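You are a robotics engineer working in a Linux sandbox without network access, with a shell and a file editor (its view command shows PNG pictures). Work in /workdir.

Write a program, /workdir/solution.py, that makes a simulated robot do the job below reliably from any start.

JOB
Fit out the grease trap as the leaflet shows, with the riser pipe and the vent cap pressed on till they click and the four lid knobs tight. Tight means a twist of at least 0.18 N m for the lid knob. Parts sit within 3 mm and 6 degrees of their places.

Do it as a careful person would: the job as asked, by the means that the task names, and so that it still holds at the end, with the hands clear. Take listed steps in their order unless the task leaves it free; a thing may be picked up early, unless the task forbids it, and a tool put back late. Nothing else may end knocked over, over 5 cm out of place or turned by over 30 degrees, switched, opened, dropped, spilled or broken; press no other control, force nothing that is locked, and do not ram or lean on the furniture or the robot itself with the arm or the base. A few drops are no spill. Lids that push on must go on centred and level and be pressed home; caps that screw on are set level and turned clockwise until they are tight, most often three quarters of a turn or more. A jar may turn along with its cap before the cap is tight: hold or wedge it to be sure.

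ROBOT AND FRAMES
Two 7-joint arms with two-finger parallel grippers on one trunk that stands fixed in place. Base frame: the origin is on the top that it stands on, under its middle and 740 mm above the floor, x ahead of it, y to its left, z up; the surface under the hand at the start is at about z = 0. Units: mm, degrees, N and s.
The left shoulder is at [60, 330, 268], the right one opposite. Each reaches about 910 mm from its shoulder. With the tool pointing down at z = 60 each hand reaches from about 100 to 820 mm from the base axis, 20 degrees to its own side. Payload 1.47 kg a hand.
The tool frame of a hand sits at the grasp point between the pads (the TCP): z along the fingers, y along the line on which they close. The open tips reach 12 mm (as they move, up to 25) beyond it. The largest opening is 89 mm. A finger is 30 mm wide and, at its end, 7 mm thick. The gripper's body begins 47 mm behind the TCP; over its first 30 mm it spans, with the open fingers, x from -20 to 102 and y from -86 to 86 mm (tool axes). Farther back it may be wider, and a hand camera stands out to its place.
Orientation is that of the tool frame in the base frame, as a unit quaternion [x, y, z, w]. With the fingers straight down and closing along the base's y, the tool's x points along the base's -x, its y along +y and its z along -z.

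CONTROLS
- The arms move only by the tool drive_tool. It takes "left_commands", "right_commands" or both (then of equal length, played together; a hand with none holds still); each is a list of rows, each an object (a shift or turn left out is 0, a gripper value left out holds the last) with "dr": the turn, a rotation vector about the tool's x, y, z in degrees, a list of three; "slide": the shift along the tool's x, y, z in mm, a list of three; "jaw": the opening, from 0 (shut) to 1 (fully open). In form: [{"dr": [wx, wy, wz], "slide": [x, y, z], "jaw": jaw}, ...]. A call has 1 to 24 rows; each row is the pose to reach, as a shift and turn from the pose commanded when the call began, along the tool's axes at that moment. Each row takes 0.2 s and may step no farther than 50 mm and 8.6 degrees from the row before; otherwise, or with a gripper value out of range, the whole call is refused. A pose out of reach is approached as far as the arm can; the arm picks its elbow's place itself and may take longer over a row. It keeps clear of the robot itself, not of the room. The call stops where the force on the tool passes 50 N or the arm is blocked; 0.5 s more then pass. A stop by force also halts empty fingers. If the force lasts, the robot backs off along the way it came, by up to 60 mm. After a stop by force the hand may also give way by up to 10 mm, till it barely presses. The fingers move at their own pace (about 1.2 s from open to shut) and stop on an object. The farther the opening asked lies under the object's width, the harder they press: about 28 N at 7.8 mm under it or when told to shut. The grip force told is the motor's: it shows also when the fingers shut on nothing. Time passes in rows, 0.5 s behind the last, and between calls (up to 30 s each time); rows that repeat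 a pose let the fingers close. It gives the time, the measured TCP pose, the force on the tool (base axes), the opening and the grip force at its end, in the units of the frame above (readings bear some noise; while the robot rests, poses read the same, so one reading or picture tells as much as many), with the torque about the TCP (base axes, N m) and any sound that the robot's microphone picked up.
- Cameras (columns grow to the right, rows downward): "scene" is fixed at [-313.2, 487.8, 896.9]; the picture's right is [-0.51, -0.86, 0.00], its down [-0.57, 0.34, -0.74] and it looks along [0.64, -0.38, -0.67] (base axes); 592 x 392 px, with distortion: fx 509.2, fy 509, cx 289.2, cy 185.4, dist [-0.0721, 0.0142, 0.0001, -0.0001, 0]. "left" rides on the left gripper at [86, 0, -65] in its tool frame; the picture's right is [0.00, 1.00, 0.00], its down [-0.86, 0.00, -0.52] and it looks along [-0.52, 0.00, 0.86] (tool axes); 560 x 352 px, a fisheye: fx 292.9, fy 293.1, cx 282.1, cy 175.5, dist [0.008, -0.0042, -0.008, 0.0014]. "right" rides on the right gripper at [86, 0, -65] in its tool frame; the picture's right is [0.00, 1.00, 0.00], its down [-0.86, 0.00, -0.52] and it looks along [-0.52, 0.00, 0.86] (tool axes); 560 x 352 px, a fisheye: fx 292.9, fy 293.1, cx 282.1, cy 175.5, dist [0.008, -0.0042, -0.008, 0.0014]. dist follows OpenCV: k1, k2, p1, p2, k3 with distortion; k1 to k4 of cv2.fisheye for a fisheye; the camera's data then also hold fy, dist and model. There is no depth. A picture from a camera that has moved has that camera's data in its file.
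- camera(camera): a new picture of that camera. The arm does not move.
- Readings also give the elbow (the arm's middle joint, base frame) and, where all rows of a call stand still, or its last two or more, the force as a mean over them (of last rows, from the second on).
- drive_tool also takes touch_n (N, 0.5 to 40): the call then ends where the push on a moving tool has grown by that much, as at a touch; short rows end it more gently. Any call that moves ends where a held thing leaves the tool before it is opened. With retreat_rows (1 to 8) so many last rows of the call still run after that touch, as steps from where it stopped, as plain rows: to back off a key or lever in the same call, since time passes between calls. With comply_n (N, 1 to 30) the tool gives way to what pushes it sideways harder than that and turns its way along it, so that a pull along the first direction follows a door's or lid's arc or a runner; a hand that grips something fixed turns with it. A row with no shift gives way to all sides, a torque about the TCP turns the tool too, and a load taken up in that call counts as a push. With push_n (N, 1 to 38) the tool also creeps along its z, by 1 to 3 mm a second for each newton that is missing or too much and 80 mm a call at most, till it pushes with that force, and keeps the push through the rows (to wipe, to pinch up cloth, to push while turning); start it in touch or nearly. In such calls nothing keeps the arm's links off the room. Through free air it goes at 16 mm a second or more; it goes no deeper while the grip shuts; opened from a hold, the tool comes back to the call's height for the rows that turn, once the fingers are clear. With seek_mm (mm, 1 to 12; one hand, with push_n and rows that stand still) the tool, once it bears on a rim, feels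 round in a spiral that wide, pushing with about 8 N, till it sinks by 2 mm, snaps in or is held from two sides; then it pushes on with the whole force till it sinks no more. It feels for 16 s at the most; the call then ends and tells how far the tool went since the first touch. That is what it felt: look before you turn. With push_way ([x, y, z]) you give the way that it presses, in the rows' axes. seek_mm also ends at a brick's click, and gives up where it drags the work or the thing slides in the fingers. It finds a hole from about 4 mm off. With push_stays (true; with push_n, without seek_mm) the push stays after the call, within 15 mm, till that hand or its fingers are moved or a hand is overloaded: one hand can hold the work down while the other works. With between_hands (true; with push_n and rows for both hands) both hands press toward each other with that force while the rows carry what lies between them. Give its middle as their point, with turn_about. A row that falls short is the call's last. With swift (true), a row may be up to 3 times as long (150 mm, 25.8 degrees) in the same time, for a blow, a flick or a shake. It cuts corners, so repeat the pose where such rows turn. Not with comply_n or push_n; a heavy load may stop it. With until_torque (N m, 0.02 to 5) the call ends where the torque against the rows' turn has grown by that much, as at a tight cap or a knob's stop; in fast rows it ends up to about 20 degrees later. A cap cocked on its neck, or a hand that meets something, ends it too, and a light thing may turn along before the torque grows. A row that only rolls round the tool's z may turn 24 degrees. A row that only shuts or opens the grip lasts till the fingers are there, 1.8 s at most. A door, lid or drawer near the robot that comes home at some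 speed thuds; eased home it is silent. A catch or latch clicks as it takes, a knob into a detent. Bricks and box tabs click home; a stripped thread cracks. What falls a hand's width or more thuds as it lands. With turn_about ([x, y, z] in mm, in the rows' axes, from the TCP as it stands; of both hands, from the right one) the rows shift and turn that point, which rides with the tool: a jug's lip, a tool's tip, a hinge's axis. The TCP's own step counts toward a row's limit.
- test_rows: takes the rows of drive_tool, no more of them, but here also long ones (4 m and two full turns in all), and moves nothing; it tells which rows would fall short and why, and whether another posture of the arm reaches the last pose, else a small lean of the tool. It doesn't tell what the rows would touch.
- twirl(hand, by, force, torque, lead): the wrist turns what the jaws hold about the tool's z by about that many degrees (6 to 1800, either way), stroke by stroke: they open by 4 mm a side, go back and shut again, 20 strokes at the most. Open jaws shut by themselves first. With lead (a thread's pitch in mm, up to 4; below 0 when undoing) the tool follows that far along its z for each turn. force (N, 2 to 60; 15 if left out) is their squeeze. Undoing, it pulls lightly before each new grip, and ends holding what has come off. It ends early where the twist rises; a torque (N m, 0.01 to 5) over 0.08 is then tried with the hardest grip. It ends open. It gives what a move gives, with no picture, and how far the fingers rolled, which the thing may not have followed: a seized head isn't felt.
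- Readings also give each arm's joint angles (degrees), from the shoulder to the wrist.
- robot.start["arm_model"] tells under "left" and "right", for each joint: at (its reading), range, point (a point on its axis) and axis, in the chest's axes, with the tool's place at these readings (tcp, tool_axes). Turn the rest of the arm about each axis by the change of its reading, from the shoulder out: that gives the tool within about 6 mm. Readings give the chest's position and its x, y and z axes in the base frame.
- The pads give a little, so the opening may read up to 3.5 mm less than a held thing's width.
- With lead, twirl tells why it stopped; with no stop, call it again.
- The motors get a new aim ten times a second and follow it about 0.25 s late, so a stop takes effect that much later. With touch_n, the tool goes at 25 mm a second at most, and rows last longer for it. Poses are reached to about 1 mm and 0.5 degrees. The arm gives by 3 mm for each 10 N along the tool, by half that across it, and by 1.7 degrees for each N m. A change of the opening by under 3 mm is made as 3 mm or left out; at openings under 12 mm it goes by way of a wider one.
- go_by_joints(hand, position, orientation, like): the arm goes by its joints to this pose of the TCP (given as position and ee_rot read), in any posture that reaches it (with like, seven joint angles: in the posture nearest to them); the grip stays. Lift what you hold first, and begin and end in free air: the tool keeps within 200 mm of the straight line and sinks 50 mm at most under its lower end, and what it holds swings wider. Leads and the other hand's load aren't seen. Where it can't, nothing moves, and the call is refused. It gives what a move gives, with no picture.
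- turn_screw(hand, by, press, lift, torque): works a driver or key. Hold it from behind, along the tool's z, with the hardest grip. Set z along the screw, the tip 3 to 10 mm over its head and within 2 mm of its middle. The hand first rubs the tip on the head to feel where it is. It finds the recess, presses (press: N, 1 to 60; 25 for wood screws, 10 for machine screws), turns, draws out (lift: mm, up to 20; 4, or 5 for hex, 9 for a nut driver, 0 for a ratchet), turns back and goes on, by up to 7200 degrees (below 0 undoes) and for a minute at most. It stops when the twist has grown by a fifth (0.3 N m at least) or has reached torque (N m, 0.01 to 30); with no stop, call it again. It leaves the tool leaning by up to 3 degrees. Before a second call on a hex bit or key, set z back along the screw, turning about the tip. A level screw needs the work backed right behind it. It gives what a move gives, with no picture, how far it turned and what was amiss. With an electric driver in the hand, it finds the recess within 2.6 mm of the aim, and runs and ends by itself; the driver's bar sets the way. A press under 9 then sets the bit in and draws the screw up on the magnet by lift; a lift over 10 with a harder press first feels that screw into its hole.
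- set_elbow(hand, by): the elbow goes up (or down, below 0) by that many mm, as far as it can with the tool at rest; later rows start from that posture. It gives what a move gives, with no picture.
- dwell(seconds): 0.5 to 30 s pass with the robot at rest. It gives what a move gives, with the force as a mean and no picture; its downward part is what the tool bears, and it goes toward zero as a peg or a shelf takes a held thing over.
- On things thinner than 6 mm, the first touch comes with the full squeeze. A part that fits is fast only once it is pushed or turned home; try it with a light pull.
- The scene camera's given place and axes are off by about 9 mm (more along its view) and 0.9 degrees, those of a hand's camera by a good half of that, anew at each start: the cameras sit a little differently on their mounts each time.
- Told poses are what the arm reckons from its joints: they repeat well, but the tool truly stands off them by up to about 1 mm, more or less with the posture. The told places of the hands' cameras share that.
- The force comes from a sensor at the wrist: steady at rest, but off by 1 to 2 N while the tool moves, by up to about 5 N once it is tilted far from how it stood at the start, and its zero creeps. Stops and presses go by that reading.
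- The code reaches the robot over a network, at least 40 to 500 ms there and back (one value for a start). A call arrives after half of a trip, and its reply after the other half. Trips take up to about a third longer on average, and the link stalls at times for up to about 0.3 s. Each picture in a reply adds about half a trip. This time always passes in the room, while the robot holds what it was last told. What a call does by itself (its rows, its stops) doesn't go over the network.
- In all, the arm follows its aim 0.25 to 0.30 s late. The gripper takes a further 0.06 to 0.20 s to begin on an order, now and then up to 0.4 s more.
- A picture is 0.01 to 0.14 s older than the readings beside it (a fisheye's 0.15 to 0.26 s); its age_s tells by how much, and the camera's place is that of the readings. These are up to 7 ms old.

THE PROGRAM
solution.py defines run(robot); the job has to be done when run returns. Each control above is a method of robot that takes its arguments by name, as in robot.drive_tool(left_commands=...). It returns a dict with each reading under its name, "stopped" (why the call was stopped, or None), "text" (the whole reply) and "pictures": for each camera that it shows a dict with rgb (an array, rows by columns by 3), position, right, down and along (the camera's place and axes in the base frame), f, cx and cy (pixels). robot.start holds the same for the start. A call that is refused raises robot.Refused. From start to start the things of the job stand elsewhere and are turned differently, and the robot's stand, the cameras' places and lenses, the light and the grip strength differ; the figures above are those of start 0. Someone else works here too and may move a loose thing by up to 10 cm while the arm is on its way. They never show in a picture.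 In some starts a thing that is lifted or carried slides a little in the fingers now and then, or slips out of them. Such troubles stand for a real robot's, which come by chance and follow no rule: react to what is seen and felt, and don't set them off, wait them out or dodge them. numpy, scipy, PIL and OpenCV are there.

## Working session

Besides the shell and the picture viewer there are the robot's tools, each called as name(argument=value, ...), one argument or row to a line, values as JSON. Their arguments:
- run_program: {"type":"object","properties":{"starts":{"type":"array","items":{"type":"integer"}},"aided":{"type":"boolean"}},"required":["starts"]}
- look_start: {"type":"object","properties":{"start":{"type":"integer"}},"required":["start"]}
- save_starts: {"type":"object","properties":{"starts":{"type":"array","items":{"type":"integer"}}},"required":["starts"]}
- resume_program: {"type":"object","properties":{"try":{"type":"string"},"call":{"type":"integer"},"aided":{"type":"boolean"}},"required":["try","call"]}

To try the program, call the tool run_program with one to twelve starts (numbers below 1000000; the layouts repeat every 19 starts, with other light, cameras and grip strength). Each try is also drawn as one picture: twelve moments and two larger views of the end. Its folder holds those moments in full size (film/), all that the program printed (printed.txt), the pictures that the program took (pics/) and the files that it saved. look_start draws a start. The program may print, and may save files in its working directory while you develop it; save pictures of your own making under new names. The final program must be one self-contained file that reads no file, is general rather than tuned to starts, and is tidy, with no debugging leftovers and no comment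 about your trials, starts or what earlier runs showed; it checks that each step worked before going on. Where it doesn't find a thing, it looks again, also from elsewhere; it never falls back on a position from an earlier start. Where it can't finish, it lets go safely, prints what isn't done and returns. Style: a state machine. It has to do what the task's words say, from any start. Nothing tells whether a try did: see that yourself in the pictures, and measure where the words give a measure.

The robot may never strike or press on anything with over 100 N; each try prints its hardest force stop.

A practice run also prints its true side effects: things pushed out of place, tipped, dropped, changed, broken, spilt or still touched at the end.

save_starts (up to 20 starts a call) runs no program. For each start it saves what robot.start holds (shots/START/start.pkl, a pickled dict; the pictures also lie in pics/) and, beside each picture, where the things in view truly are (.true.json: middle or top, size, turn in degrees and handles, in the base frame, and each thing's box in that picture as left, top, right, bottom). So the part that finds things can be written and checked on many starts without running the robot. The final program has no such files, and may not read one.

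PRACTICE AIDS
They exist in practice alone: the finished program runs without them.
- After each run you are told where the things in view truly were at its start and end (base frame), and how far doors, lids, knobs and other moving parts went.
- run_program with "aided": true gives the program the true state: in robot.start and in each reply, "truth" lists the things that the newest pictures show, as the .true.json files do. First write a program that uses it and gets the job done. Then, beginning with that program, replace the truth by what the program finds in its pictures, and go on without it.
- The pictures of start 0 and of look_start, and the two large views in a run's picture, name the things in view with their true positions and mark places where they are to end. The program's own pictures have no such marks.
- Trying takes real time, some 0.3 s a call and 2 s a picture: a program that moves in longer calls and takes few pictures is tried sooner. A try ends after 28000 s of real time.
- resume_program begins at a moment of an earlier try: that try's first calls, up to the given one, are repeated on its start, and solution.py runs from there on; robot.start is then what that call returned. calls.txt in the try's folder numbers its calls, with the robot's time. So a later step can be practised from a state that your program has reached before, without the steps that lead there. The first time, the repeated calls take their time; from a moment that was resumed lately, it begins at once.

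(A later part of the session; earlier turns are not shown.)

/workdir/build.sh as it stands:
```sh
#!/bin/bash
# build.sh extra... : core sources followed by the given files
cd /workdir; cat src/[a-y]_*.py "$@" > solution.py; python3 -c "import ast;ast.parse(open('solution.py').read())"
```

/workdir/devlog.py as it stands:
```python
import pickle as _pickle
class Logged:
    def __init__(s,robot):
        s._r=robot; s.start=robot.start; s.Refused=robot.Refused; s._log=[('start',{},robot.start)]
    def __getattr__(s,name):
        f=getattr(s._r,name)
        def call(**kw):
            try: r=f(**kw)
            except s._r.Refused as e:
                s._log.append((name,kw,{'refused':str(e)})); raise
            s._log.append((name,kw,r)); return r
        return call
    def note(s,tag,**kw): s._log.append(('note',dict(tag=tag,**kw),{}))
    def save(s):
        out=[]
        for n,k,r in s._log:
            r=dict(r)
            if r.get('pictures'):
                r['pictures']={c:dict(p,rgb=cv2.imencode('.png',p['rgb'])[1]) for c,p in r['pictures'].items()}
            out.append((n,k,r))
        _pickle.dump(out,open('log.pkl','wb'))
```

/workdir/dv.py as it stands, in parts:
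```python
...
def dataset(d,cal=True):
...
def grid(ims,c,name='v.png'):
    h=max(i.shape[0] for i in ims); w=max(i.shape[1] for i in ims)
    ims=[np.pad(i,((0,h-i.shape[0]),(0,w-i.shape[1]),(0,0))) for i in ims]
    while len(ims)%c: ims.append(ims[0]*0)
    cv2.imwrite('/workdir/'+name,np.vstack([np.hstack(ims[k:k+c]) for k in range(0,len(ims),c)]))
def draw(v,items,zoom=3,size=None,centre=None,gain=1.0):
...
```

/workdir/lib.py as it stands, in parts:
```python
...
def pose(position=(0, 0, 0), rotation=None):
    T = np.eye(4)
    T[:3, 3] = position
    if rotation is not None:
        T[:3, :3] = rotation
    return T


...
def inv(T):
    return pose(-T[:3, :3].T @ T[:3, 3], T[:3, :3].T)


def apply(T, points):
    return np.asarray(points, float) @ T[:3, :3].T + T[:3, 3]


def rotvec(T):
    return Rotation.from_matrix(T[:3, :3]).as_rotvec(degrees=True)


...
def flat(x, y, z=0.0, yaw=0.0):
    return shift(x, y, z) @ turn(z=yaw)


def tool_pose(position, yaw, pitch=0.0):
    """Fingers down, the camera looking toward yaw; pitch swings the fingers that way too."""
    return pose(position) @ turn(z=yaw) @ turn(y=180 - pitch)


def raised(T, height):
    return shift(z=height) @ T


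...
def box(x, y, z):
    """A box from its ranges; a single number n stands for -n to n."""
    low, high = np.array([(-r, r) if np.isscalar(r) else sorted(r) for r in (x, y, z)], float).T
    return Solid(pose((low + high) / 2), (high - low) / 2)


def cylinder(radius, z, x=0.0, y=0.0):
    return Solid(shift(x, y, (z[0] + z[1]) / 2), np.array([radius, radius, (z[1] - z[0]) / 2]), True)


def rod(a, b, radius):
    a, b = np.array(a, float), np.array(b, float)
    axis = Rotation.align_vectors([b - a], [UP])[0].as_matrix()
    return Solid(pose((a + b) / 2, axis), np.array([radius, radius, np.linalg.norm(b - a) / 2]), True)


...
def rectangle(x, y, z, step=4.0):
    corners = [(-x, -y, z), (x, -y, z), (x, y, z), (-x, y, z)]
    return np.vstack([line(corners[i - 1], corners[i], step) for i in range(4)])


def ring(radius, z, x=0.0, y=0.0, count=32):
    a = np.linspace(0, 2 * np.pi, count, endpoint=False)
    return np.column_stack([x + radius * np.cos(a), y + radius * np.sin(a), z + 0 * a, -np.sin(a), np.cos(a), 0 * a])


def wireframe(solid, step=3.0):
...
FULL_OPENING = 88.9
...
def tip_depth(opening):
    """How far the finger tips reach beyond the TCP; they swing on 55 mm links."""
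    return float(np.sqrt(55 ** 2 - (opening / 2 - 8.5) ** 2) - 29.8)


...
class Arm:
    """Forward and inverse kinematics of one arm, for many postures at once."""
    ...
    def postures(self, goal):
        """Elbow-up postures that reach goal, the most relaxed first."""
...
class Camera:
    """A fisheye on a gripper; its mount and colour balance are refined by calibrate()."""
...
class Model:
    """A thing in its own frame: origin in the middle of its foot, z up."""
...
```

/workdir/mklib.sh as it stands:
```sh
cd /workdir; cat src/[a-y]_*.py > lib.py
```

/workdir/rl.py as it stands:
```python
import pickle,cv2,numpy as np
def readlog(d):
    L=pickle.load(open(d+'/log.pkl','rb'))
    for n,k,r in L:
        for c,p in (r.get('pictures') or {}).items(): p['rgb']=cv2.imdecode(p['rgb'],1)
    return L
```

View /workdir/v.png

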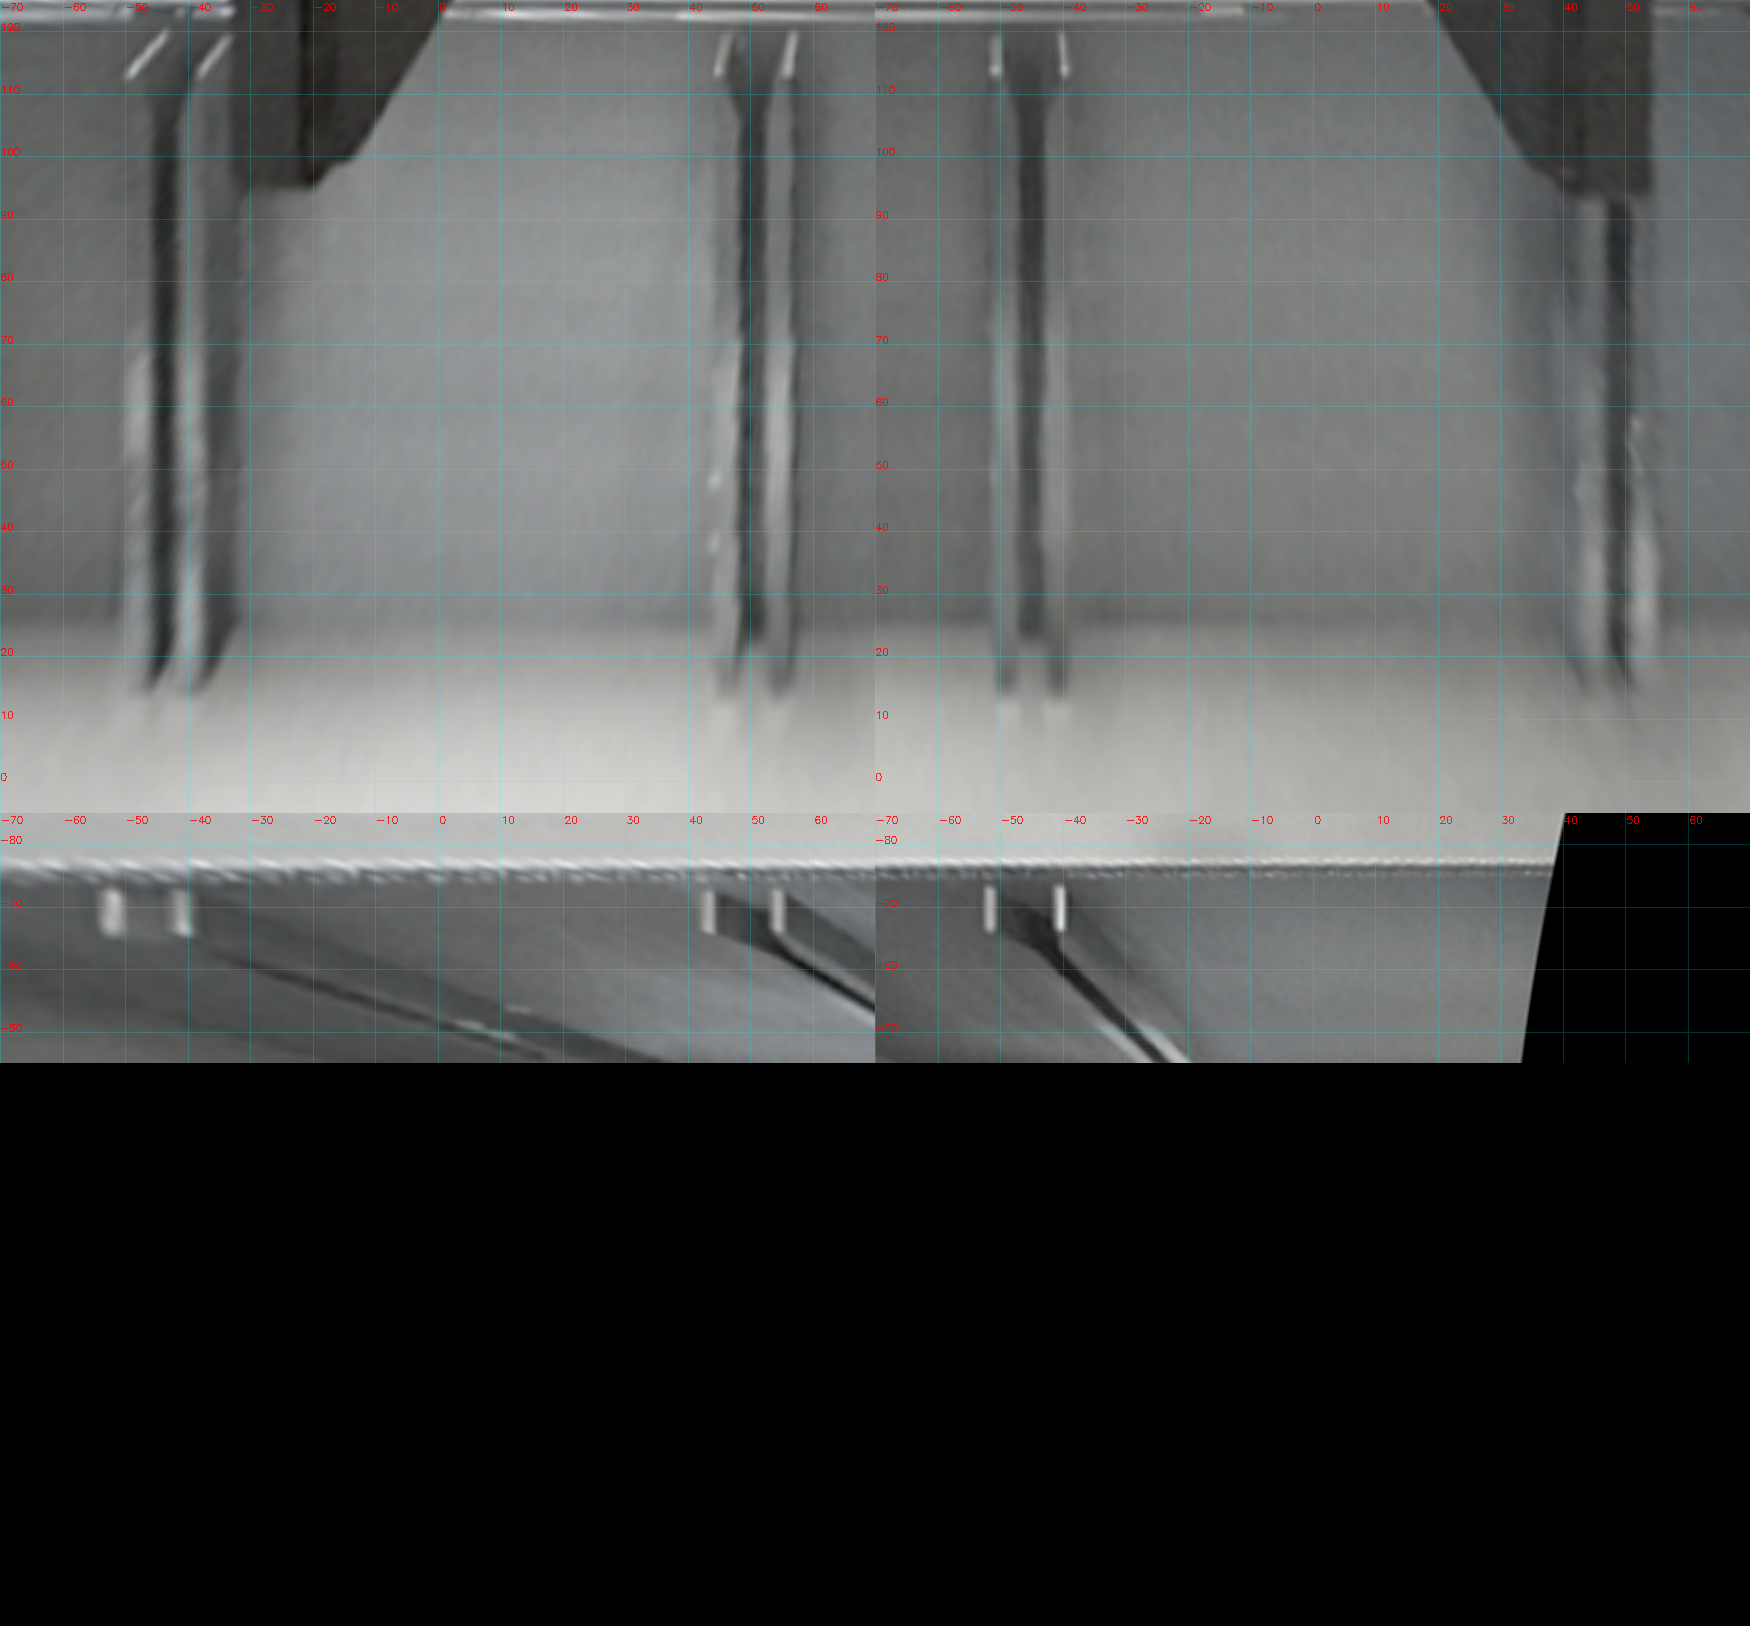

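```bash
cd /workdir
cat > src/f_parts.py <<'E'


# ---------------------------------------------------------------------------
# The parts of the grease trap
# ---------------------------------------------------------------------------

FLOOR, RIM = 12.0, 118.0                    # heights in the tank, whose x runs from inlet to outlet
STUDS = [(100, 85), (-100, -85), (100, -85), (-100, 85)]
STUD_TOP = 134.0
STUB_X, STUB_TOP = 90.0, 68.5
SLOT_X = {"inlet baffle": -45.0, "outlet baffle": 50.0}
BASKET_X = -86.0
LID_THICKNESS = 3.0
VENT_X, VENT_TOP = 90.0, 17.5


def frame_of(outer, inner, z):
    """Four boxes that make a rectangular frame."""
    return ([box(outer[0], (s * inner[1], s * outer[1]), z) for s in (-1, 1)]
            + [box((s * inner[0], s * outer[0]), outer[1], z) for s in (-1, 1)])


def tank_model():
    studs = [cylinder(2.7, (RIM, STUD_TOP), x, y) for x, y in STUDS]
    solids = (frame_of((135, 96), (122, 72), (RIM - 3, RIM)) + frame_of((125, 75), (122, 72), (0, RIM)) + studs
              + [box(124, 74, (0, FLOOR)), cylinder(14, (50, STUB_TOP), STUB_X), cylinder(18, (FLOOR, 54), STUB_X),
                 rod((-155, 0, 85), (-124, 0, 85), 20), rod((124, 0, 36), (155, 0, 36), 20)])
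    edges = [rectangle(135, 95.8, RIM), rectangle(121.9, 71.9, RIM), ring(11.7, STUB_TOP, STUB_X)]
    return Model("tank", solids, np.vstack(edges), studs)


def lid_model():
    bar = box(44, 5.5, (29.5, 39))
    solids = [box(135, 96, (0, LID_THICKNESS)), bar, cylinder(11, (0, VENT_TOP - 1), VENT_X)]
    solids += [cylinder(4, (0, 30), x) for x in (-38, 38)]
    edges = [rectangle(134.7, 95.8, LID_THICKNESS), wireframe(bar), ring(8.1, VENT_TOP, VENT_X, count=24)]
    edges += [ring(3.5, LID_THICKNESS, x, y, 12) for x, y in STUDS]
    return Model("lid", solids, np.vstack(edges))


def baffle_model(name, height):
    grip, plate = box(5.7, 27.2, (height - 16, height)), box(1.5, 70.7, (0, height - 16))
    return Model(name, [grip, plate], np.vstack([wireframe(grip, 2), wireframe(plate, 5)]))


def basket_model():
    bar = box(5.8, 62.7, (93, 101))
    solids = frame_of((33, 63), (30, 60), (0, 70)) + [box(33, 63, (0, 3)), bar]
    solids += [box(5.8, (s * 60, s * 63), (70, 95)) for s in (-1, 1)]
    edges = [wireframe(box(33, 63, (0, 70)), 4), rectangle(29.8, 59.8, 70), rectangle(5.7, 62.5, 101, 3)]
    return Model("basket", solids, np.vstack(edges))


def riser_model():
    barrels = [cylinder(18.7, (16, 52)), cylinder(19.7, (0, 16))]
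    edges = [ring(18.7, 52), ring(15, 52), ring(19.7, 0), ring(15.5, 0)]
    return Model("riser", barrels, np.vstack(edges), barrels)


def knob_model():
    barrels = [cylinder(14.3, (8.5, 20)), cylinder(7.2, (0, 8.5))]
    edges = [ring(14.3, 20), ring(14.3, 8.5), ring(7.2, 0, count=16), ring(5.3, 20, count=24)]
    return Model("knob", barrels, np.vstack(edges), barrels)


def cap_model():
    barrel = cylinder(14.9, (0, 16))
    return Model("cap", [barrel, cylinder(7, (16, 18.5))], np.vstack([ring(14.9, 16), ring(14.9, 0)]), [barrel])


MODELS = {model.name: model for model in (
    tank_model(), lid_model(), baffle_model("inlet baffle", 102), baffle_model("outlet baffle", 98),
    basket_model(), riser_model(), knob_model(), cap_model())}
E
cat > x_hand.py <<'E'


class Hand:
    def __init__(self, robot, name):
        self.robot, self.name = robot, name
        self.arm = Arm(robot.start, name)
        self.camera = Camera(robot.start["pictures"][name])
        self.read(robot.start)
    def read(self, reply):
        get = lambda key: np.array(reply[f"{self.name}_{key}"], float)
        self.tool = pose(get("position"), Rotation.from_quat(get("ee_rot")).as_matrix())
        self.joints, self.opening = get("joint angles"), float(get("opening"))
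        self.force, self.moment = get("ft_force"), get("moment")
        self.reply = reply
        return reply
    def rows(self, goal, step=40.0):
        change = inv(self.tool) @ goal
        slide, dr = change[:3, 3], rotvec(change)
        count = int(min(24, max(1, np.ceil(np.linalg.norm(slide) / step), np.ceil(np.linalg.norm(dr) / 8))))
        return [{"slide": list(slide * k / count), "dr": list(dr * k / count)} for k in range(1, count + 1)]
    def drive(self, rows, **options):
        return self.read(self.robot.drive_tool(**{f"{self.name}_commands": rows}, **options))
    def move(self, goal, step=40.0, **options):
        return self.drive(self.rows(goal, step), **options)
    def fine(self, goal):
        self.move(goal); self.rest()
        for _ in range(2):
            e=inv(self.tool)@goal
            if np.linalg.norm(e[:3,3])<0.25 and np.linalg.norm(rotvec(e))<0.12: break
            self.move(goal); self.rest()
    def jaw(self, opening):
        return self.drive([{"jaw": float(np.clip(opening / FULL_OPENING, 0, 1))}])
    def rest(self, seconds=0.5):
        return self.read(self.robot.dwell(seconds=seconds))
    def swing(self, T):
        for q in self.arm.postures(T)[:3]:
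            try: return self.read(self.robot.go_by_joints(hand=self.name,position=list(T[:3,3]),orientation=list(Rotation.from_matrix(T[:3,:3]).as_quat()),like=list(q)))
            except self.robot.Refused as e: print('refused',e)
        raise RuntimeError('no posture %s'%T[:3,3])
    def snap(self,tag):
        self.rest(); self.robot.note(tag); self.robot.camera(camera=self.name)
    def park(self): self.swing(tool_pose((60,self.arm.side*680,400),self.arm.side*-90))
    def say(self,tag,full=False):
        r=self.reply
        print(tag,'t',r['time_s'],np.round(self.tool[:3,3],1),'F',self.force,'M',self.moment,'op',self.opening,'gf',r[self.name+'_grasp_force'],'stop',r['stopped'],{k:v for k,v in r.items() if not k.startswith(('left_','right_','chest')) and k not in('text','stopped','time_s','pictures','truth')})
        if full: print('   TEXT',[l for l in r['text'].split('\n') if not l.startswith(('left_','right_','chest','time_s'))])
E
cat > t_man1.py <<'E'
def run(robot):
    robot=Logged(robot)
    try: go(robot)
    finally: robot.save()
def go(robot):
    Lh,Rh=Hand(robot,'left'),Hand(robot,'right')
    Rh.park()
    h=Lh; K=flat(335,-60,0,-90)
    def at(p,yaw,w,depth): # tool pose with finger tips 'depth' below point p at opening w
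        return tool_pose((p[0],p[1],p[2]-depth+tip_depth(w)),yaw)
    def up(z): h.move(raised(h.tool,z-h.tool[2,3]))
    def pick(p,yaw,w,depth,op):
        G=at(p,yaw,w,depth); h.swing(raised(G,280-G[2,3])); h.jaw(op); h.fine(raised(G,45)); h.snap('pre'); h.fine(G); h.say('at'); h.jaw(0); h.say('grip',1); h.snap('grip'); h.move(raised(G,30),15); up(300); h.snap('held'); h.say('held')
        return inv(G)
    # riser
    pick((317,165,60),180,37,22,56)
    G=at(apply(K,(90,0,68.5+52)),90,37,22)
    h.swing(raised(G,300-G[2,3])); h.snap('over'); h.fine(raised(G,10)); h.snap('near'); h.say('near')
    h.move(raised(G,-25),5,touch_n=4); h.say('touch',1)
    h.drive([{}]*3,push_n=20,seek_mm=4); h.say('seek',1); h.snap('seeked')
    h.drive([{}]*10,push_n=38); h.say('push',1); h.snap('pushed'); h.say('after')
    h.move(raised(h.tool,5),2); h.say('pull',1)
    h.jaw(50); up(200); h.snap('done'); up(300)
    # baffles
    for p,x,H,yaw,yaw2 in (((396.4,344.9,110),-45,102,192,180),((406.6,296.1,106),50,98,192,180)):
        pick(p,yaw,12,14,30)
        G=at(apply(K,(x,0,12+H)),yaw2,12,14)
        h.swing(raised(G,300-G[2,3])); h.snap('over'); h.fine(raised(G,112)); h.snap('near'); h.say('near')
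        h.move(raised(G,-6),10,touch_n=5); h.say('touch',1); print('want',G[2,3])
        h.jaw(20); up(200); h.snap('done'); up(300)
    pick((430.4,209.3,109),192,12,14,34)
    G=at(apply(K,(-86,0,12+101)),180,12,14)
    h.swing(raised(G,300-G[2,3])); h.snap('over'); h.fine(raised(G,112)); h.snap('near'); h.say('near')
    h.move(raised(G,-6),10,touch_n=5); h.say('touch',1); print('want',G[2,3])
    h.jaw(24); up(200); h.snap('done'); up(300)
    h.park()
    h=Rh
    pick((318.9,-395.2,57),-131.5,11,14,40)
    G=at(apply(K,(0,0,118+39)),-90,11,14)
    h.swing(raised(G,300-G[2,3])); h.snap('over'); h.fine(raised(G,24)); h.snap('near'); h.say('near')
    h.move(raised(G,-6),5,touch_n=5); h.say('touch',1); print('want',G[2,3])
    if h.tool[2,3]>G[2,3]+3:
        h.drive([{}]*3,push_n=10,seek_mm=4); h.say('seek',1)
    h.jaw(30); up(230); h.snap('done'); up(300)
    h.park()
    h=Lh
    pick((511.8,417.5,20),200,28,12,46)
    G=at(apply(K,(-100,85,134+20)),180,28,12)
    h.swing(raised(G,300-G[2,3])); h.snap('over'); h.fine(raised(G,10)); h.snap('near'); h.say('near')
    h.move(raised(G,-15),5,touch_n=4); h.say('touch',1); print('want',G[2,3])
    h.drive([{}]*3,push_n=8,seek_mm=3); h.say('seek',1); h.snap('seeked')
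    for k in range(3):
        h.read(robot.twirl(hand='left',by=1080,force=20,torque=0.25,lead=1.0)); h.say('twirl',1); h.snap('twirled')
    up(300)
    pick((305.1,221.5,27),180,30,13,48)
    G=at(apply(K,(90,0,118+17.5+19)),90,30,13)
    h.swing(raised(G,300-G[2,3])); h.snap('over'); h.fine(raised(G,10)); h.snap('near'); h.say('near')
    h.move(raised(G,-20),5,touch_n=4); h.say('touch',1); print('want',G[2,3])
    h.drive([{}]*3,push_n=20,seek_mm=4); h.say('seek',1); h.snap('seeked')
    h.jaw(45); up(230); h.snap('done'); up(300)
E
./build.sh devlog.py x_hand.py t_man1.py
```

```text
(no output)
```

run_program(
  starts=[38],
  aided=true,
)

```text
start 38: the program ran to its end; ended at 491 s after 301 calls; force stops 0; side effects: none; picture: runs/010_start38/film.png
truly, at the start (base frame, mm): grease trap tank middle [335.0, -60.0, 67.0], turned -90.0 degrees; inlet baffle middle [397.0, 345.0, 59.0], turned -78.0 degrees; outlet baffle middle [407.0, 296.0, 57.0], turned -78.0 degrees; strainer basket middle [431.0, 209.0, 59.0], turned -78.0 degrees; trap lid middle [319.0, -395.0, 38.0], turned -132.0 degrees; riser pipe middle [317.0, 165.0, 34.0], turned -78.0 degrees; lid knob middle [512.0, 418.0, 10.0], turned 38.0 degrees; lid knob middle [237.0, 443.0, 10.0], turned -21.0 degrees; lid knob middle [199.0, 313.0, 18.0], turned -61.0 degrees; lid knob middle [467.0, 80.0, 10.0], turned 60.0 degrees; vent cap middle [305.0, 221.0, 18.0], turned 53.0 degrees; leaflet middle [603.0, -60.0, 133.0], turned -90.0 degrees; trap parts board middle [356.0, 250.0, 17.0], turned -78.0 degrees; trap lid board middle [358.0, -370.0, 9.0], turned -83.0 degrees
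truly, at the end (base frame, mm): grease trap tank middle [335.0, -60.0, 67.0], turned -90.0 degrees; trap lid middle [334.0, -59.0, 138.0], turned -90.0 degrees; lid knob middle [441.0, 484.0, 10.0], turned 38.0 degrees; lid knob middle [237.0, 443.0, 10.0], turned -21.0 degrees; lid knob middle [199.0, 313.0, 18.0], turned -61.0 degrees; lid knob middle [467.0, 80.0, 10.0], turned 60.0 degrees; vent cap middle [333.0, -149.0, 135.0], turned -38.0 degrees; leaflet middle [603.0, -60.0, 133.0], turned -90.0 degrees; trap lid board middle [358.0, -370.0, 9.0], turned -83.0 degrees; orange work t-shirt middle [312.0, -668.0, 44.0], its own corners (two of the hem, then the upper outer ends) [[320.0, -762.0, 3.0], [294.0, -658.0, 2.0], [441.0, -749.0, 12.0], [253.0, -737.0, 1.0]], the middle of its top edge [344.0, -558.0, 5.0], 12% lying open
5 stop the jaws are shut, and hold nothing {'fingers rolled': 0.0, 'strokes': 0}
   TEXT ['fingers rolled: 0.0', 'strokes: 0', 'stopped: the jaws are shut, and hold nothing']
twirl t 418.8 [416.7  45.2 158.3] F [-0.2 -0.9 -0.1] M [ 0.14 -0.04  0.01] op 0.0 gf 20.5 stop the jaws are shut, and hold nothing {'fingers rolled': 0.0, 'strokes': 0}
   TEXT ['fingers rolled: 0.0', 'strokes: 0', 'stopped: the jaws are shut, and hold nothing']
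at t 445.5 [305.1 221.7  38.6] F [-0.4 -0.5  0.5] M [ 0.07 -0.05  0.01] op 48.0 gf 0.0 stop None {}
grip t 447.4 [305.1 221.7  38.6] F [-0.3 -0.4  0.6] M [ 0.07 -0.05  0.01] op 30.0 gf 27.9 stop None {"left joints allow a turn about the tool's z of": [240.0, -180.0]}
   TEXT ["left joints allow a turn about the tool's z of: [240.0, -180.0]"]
held t 454.7 [304.1 220.6 300.3] F [-0.1 -0.4  0. ] M [ 0.07 -0.02  0.  ] op 30.0 gf 28.2 stop None {}
near t 469.8 [ 335.2 -149.6  176.3] F [-0.3 -0.6 -0.1] M [ 0.09 -0.04  0.01] op 30.0 gf 28.3 stop None {}
touch t 472.7 [ 335.6 -150.1  156. ] F [-0.5 -0.2  1.4] M [ 0.05 -0.05  0.01] op 30.0 gf 27.9 stop stopped in row 6 (left hand): the force on the tool changed by as much as was asked; the commanded pose now lies on the row's line, as far along as the tool got {"left joints allow a turn about the tool's z of": [180.0, -210.0], 'stopped in row 6 (left hand)': "the force on the tool changed by as much as was asked; the commanded pose now lies on the row's line, as far along as the tool got"}
   TEXT ["left joints allow a turn about the tool's z of: [180.0, -210.0]", "stopped in row 6 (left hand): the force on the tool changed by as much as was asked; the commanded pose now lies on the row's line, as far along as the tool got"]
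want 166.31455849862746
seek t 482.3 [ 332.3 -149.1  155.2] F [-0.1 -0.3  1. ] M [ 0.12 -0.02  0.01] op 30.0 gf 27.9 stop stopped in row 3 (left hand): it sank and bears again, or is held from two sides; the commanded pose is now the measured one {"left joints allow a turn about the tool's z of": [180.0, -210.0], 'the left tool went since the first touch': [-3.2, 1.4, -0.7], 'stopped in row 3 (left hand)': 'it sank and bears again, or is held from two sides; the commanded pose is now the measured one'}
   TEXT ["left joints allow a turn about the tool's z of: [180.0, -210.0]", 'the left tool went since the first touch: [-3.2, 1.4, -0.7]', 'stopped in row 3 (left hand): it sank and bears again, or is held from two sides; the commanded pose is now the measured one']
```

```bash
cd /workdir && grep -v TEXT runs/010_start38/printed.txt | sed -e "s/\"[a-z]* joints allow a turn about the tool's z of\": \[[^]]*\]//; s/'stopped in row[^}]*//; s/; the commanded pose[^{]*//" | cut -c1-260 | head -48
```

```text
at t 28.3 [316.6 164.8  62.1] F [ 0.4 -0.1 -0.4] M [0.02 0.05 0.  ] op 56.0 gf 0.1 stop None {}
grip t 30.1 [316.5 164.7  62.8] F [ 0.2  0.  -0.4] M [0.01 0.02 0.  ] op 36.4 gf 28.1 stop None {}
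held t 37.1 [316.7 164.1 299.3] F [ 0.3  0.  -0.4] M [-0.01  0.05  0.  ] op 36.4 gf 27.7 stop None {}
near t 52.3 [ 335.3 -150.   132.8] F [ 0.3  0.  -0.3] M [0.   0.04 0.  ] op 36.4 gf 27.3 stop None {}
touch t 54.9 [ 334.8 -150.   118.9] F [ 0.  -0.3 -0.6] M [0.01 0.04 0.01] op 36.0 gf 27.8 stop stopped in row 6 (left hand): the force on the tool changed by as much as was asked{, }
seek t 73.2 [ 333.4 -150.5  109. ] F [ 4.6  2.7 11.1] M [ 0.08 -0.14  0.02] op 35.6 gf 28.4 stop None {, 'the left tool went since the first touch': [-1.8, 0.1, -0.4]}
push t 78.2 [ 334.3 -152.7   96.4] F [-1.  12.8 38.8] M [ 0.45  0.34 -0.04] op 35.2 gf 28.0 stop None {, 'heard': 'snap'}
after t 79.6 [ 334.3 -152.7   96.3] F [-1.5 12.7 39. ] M [ 0.47  0.34 -0.05] op 35.2 gf 27.8 stop None {}
pull t 81.9 [ 334.3 -152.7   96.3] F [ 3.8  7.  27.2] M [0.25 0.49 0.06] op 35.2 gf 27.7 stop None {}
at t 113.5 [396.2 344.2 121.1] F [ 0.2 -0.1 -0.1] M [0.01 0.02 0.01] op 29.6 gf 0.0 stop None {}
grip t 115.2 [396.1 344.2 121.1] F [ 0.3 -0.2 -0.1] M [0.01 0.   0.02] op 12.0 gf 27.7 stop None {}
held t 122.2 [396.1 345.4 299.4] F [ 0.  -0.1 -1. ] M [0.02 0.   0.01] op 12.0 gf 27.9 stop None {}
near t 138.0 [335.2 -15.2 236.9] F [-0.1 -0.2 -0.8] M [ 0.04 -0.01  0.01] op 12.0 gf 27.8 stop None {}
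touch t 144.6 [334.6 -15.3 124. ] F [-0.3  0.2  0.3] M [-0.02 -0.1   0.02] op 12.0 gf 27.7 stop stopped in row 12 (left hand): the force on the tool changed by as much as was asked{, }
want 125.14315243958977
at t 173.5 [406.7 296.1 117.1] F [-0.1 -0.1  0.2] M [ 0.02 -0.01  0.01] op 30.4 gf 0.2 stop None {}
grip t 175.3 [406.5 296.3 117. ] F [0.1 0.  0. ] M [ 0.01 -0.03  0.02] op 12.0 gf 28.1 stop None {}
held t 182.4 [406.1 296.  300.1] F [-0.2  0.  -1.2] M [-0.01 -0.03  0.  ] op 12.0 gf 28.1 stop None {}
near t 197.3 [ 335.3 -110.6  232.8] F [ 0.2 -0.2 -0.6] M [0.03 0.04 0.01] op 12.0 gf 27.8 stop None {}
touch t 204.0 [ 334.6 -110.   120.1] F [ 0.4 -0.2  0.3] M [-0.04  0.08  0.03] op 12.0 gf 28.3 stop stopped in row 12 (left hand): the force on the tool changed by as much as was asked{, }
want 121.14315243958977
at t 234.4 [430.3 209.5 120.1] F [-0.1  0.1  0.6] M [-0.01 -0.02  0.  ] op 34.4 gf 0.0 stop None {}
grip t 236.2 [430.6 209.7 120.1] F [ 0.  -0.3  0.7] M [ 0.07 -0.08  0.  ] op 12.0 gf 27.6 stop None {}
held t 243.2 [430.4 209.3 299.7] F [ 0.1 -0.2 -1. ] M [0.04 0.01 0.01] op 12.0 gf 28.8 stop None {}
near t 257.3 [335.3  25.7 235.5] F [ 0.1 -0.4 -1. ] M [0.07 0.   0.01] op 12.0 gf 27.6 stop None {}
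touch t 263.9 [335.3  26.6 122.9] F [-0.6 -0.4  0.8] M [ 0.06 -0.1   0.  ] op 12.0 gf 28.1 stop stopped in row 12 (left hand): the force on the tool changed by as much as was asked{, }
want 124.14315243958977
at t 298.1 [ 318.7 -394.9   68.4] F [ 0.3  0.1 -0.5] M [-0.01  0.05  0.01] op 39.6 gf 0.1 stop None {}
grip t 300.1 [ 318.6 -394.9   68.3] F [ 0.3  0.  -0.6] M [ 0.08 -0.03  0.11] op 12.0 gf 27.6 stop None {}
held t 307.1 [ 318.3 -395.1  300.1] F [ 0.   0.3 -5.2] M [-0.03  0.    0.  ] op 12.0 gf 28.4 stop None {}
near t 322.0 [335.1 -60.7 191.5] F [ 0.   0.1 -4.8] M [0.   0.01 0.  ] op 12.0 gf 27.9 stop None {}
touch t 325.0 [335.2 -59.6 168.2] F [-0.2  0.1 -2.7] M [ 0.    0.01 -0.02] op 12.0 gf 27.6 stop stopped in row 6 (right hand): the force on the tool changed by as much as was asked{, }
want 168.11812087098392
at t 360.4 [511.8 417.4  32.6] F [-0.2  0.1  0.2] M [-0.01 -0.03  0.01] op 46.4 gf 0.0 stop None {}
grip t 362.2 [512.1 417.4  33.6] F [-0.2 -0.1  0.2] M [ 0.02 -0.04  0.01] op 0.0 gf 21.1 stop None {}
held t 369.5 [511.7 417.3 299.9] F [ 0.1 -0.3  0.4] M [0.05 0.01 0.01] op 0.0 gf 20.8 stop None {}
near t 384.6 [420.3  40.  176.3] F [-0.3 -0.5  0.4] M [ 0.08 -0.05  0.01] op 0.0 gf 20.7 stop None {}
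touch t 387.3 [420.   40.4 158.2] F [ 0.2 -0.5  0.9] M [ 0.03 -0.02  0.01] op 0.0 gf 19.6 stop stopped in row 5 (left hand): the force on the tool changed by as much as was asked{, }
want 166.9243090408641
seek t 405.0 [418.   43.3 158.4] F [-3.1 -2.2  8.4] M [-0.01  0.08 -0.01] op 0.0 gf 20.3 stop None {, 'the left tool went since the first touch': [-2.0, 2.9, 0.0]}
twirl t 409.6 [416.6  45.3 158.3] F [-0.3 -0.4  1.1] M [ 0.1  -0.01  0.01] op 0.0 gf 20.4 stop the jaws are shut, and hold nothing {'fingers rolled': 0.0, 'strokes': 0}
twirl t 414.2 [416.7  45.2 158.3] F [-0.1 -0.5  0.1] M [ 0.08 -0.03  0.01] op 0.0 gf 20.5 stop the jaws are shut, and hold nothing {'fingers rolled': 0.0, 'strokes': 0}
twirl t 418.8 [416.7  45.2 158.3] F [-0.2 -0.9 -0.1] M [ 0.14 -0.04  0.01] op 0.0 gf 20.5 stop the jaws are shut, and hold nothing {'fingers rolled': 0.0, 'strokes': 0}
at t 445.5 [305.1 221.7  38.6] F [-0.4 -0.5  0.5] M [ 0.07 -0.05  0.01] op 48.0 gf 0.0 stop None {}
grip t 447.4 [305.1 221.7  38.6] F [-0.3 -0.4  0.6] M [ 0.07 -0.05  0.01] op 30.0 gf 27.9 stop None {}
held t 454.7 [304.1 220.6 300.3] F [-0.1 -0.4  0. ] M [ 0.07 -0.02  0.  ] op 30.0 gf 28.2 stop None {}
near t 469.8 [ 335.2 -149.6  176.3] F [-0.3 -0.6 -0.1] M [ 0.09 -0.04  0.01] op 30.0 gf 28.3 stop None {}
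touch t 472.7 [ 335.6 -150.1  156. ] F [-0.5 -0.2  1.4] M [ 0.05 -0.05  0.01] op 30.0 gf 27.9 stop stopped in row 6 (left hand): the force on the tool changed by as much as was asked{, }
```

View /workdir/runs/010_start38/film.png

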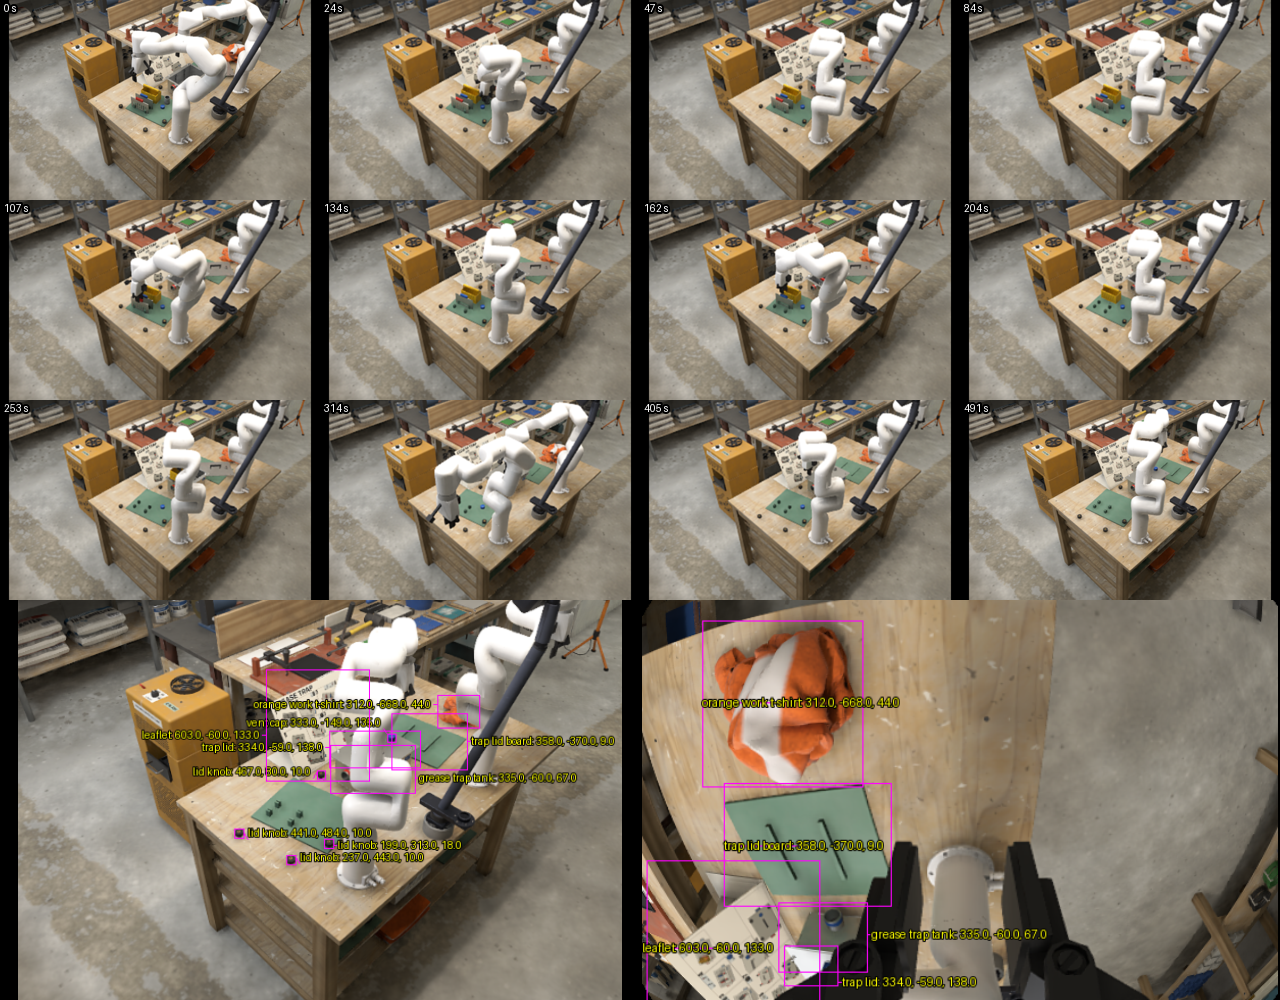

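```bash
cd /workdir && cp runs/009_start38/cal.pkl runs/010_start38/ && python3 - <<'E'
from dv import *
V,c,_,L_=dataset('runs/010_start38')
last={}
for i,v in enumerate(V):
    s=''
    for t in v.truth or []:
        key=(t['name'],); val=(t['centre'],t.get('yaw'),t.get('tilt'))
        if t['name']=='lid knob':
            if t['centre'][1]<400 or t['centre'][0]<300: continue
        if last.get(key)!=val: s+=' | %s %s'%(t['name'],val)
        last[key]=val
    if i: print(i,v.tag,v.tool[:3,3],s)
grid([draw(V[i],[],1.1,(560,352),(280,176),1.3)[::-1,::-1] for i in (1,4,5,6,7,12,13,18,19,25,28,29,30,31,44)],3)
E
```

```text
1 grip [316.4 164.7  62.8]  | riser pipe ([317.0, 165.0, 35.0], -78.0, 0)
2 held [316.7 164.1 299.3]  | riser pipe ([318.0, 164.0, 271.0], -78.0, 0)
3 over [ 334.8 -150.   300.3]  | riser pipe ([335.0, -151.0, 272.0], -168.0, 0) | trap lid board ([358.0, -370.0, 9.0], -83.0, 0)
4 near [ 335.3 -150.   132.8]  | riser pipe ([336.0, -151.0, 105.0], -168.0, 0)
5 seeked [ 333.3 -150.4  109. ]  | riser pipe ([334.0, -151.0, 81.0], -167.0, 1)
6 pushed [ 334.3 -152.7   96.3]  | riser pipe ([335.0, -150.0, 80.0], -165.0, 0)
7 done [ 326.9 -150.4  181.1] 
8 pre [396.5 344.5 165.8] 
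9 grip [396.1 344.2 121.1] 
10 held [396.1 345.4 299.4]  | inlet baffle ([396.0, 346.0, 238.0], -78.0, 0)
11 over [335.6 -14.1 299.9]  | inlet baffle ([336.0, -14.0, 238.0], -90.0, 0)
12 near [335.2 -15.2 236.9]  | inlet baffle ([336.0, -15.0, 175.0], -90.0, 0)
13 done [334.8 -14.8 200.1]  | inlet baffle ([335.0, -15.0, 62.0], -90.0, 0)
14 pre [406.3 296.8 162.4] 
15 grip [406.6 296.2 117. ] 
16 held [406.1 296.  300.1]  | outlet baffle ([407.0, 296.0, 240.0], -78.0, 0)
17 over [ 335.4 -110.3  300.4]  | outlet baffle ([336.0, -110.0, 240.0], -90.0, 0)
18 near [ 335.3 -110.6  232.8]  | outlet baffle ([337.0, -110.0, 173.0], -90.0, 1)
19 done [ 334.8 -109.3  200.5]  | outlet baffle ([335.0, -109.0, 60.0], -90.0, 0)
20 pre [430.4 209.3 165.7] 
21 grip [430.6 209.7 120.1]  | strainer basket ([430.0, 210.0, 59.0], -78.0, 0)
22 held [430.4 209.3 299.7]  | strainer basket ([430.0, 209.0, 238.0], -78.0, 0)
23 over [335.   25.8 300. ]  | strainer basket ([335.0, 26.0, 239.0], -90.0, 0)
24 near [335.3  25.7 235.5]  | strainer basket ([335.0, 25.0, 174.0], -90.0, 1)
25 done [335.   26.6 200.5]  | strainer basket ([335.0, 26.0, 62.0], -90.0, 0)
26 pre [ 319.9 -395.1  113.7] 
27 grip [ 318.6 -394.9   68.3]  | trap lid ([318.0, -395.0, 38.0], -132.0, 0)
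28 held [ 318.3 -395.1  300.1]  | trap lid ([318.0, -395.0, 270.0], -132.0, 0)
29 over [334.9 -60.1 299.8]  | trap lid ([335.0, -60.0, 269.0], -90.0, 0)
30 near [335.1 -60.7 191.5]  | trap lid ([335.0, -61.0, 161.0], -90.0, 1)
31 done [334.9 -59.9 230.1]  | trap lid ([335.0, -60.0, 138.0], -90.0, 0)
32 pre [512.  417.5  77.6]  | lid knob ([441.0, 484.0, 10.0], 38.0, 0)
33 grip [512.  417.4  33.6] 
34 held [511.7 417.3 299.9] 
35 over [420.   39.8 300.3] 
36 near [420.3  40.  176.3] 
37 seeked [418.   43.3 158.4] 
38 twirled [416.7  45.2 158.3] 
39 twirled [416.7  45.2 158.3] 
40 twirled [416.7  45.2 158.3] 
41 pre [304.8 221.9  84.1] 
42 grip [305.1 221.7  38.6]  | vent cap ([305.0, 222.0, 18.0], 53.0, 0)
43 held [304.1 220.6 300.3]  | vent cap ([304.0, 221.0, 279.0], 52.0, 0)
44 over [ 334.9 -149.9  300.2]  | vent cap ([335.0, -150.0, 279.0], -37.0, 0)
45 near [ 335.2 -149.6  176.3]  | vent cap ([336.0, -149.0, 155.0], -38.0, 0)
46 seeked [ 332.4 -149.2  155.2]  | trap lid ([334.0, -59.0, 138.0], -90.0, 0) | vent cap ([333.0, -149.0, 135.0], -38.0, 0)
47 done [ 332.4 -149.4  230. ] 
```

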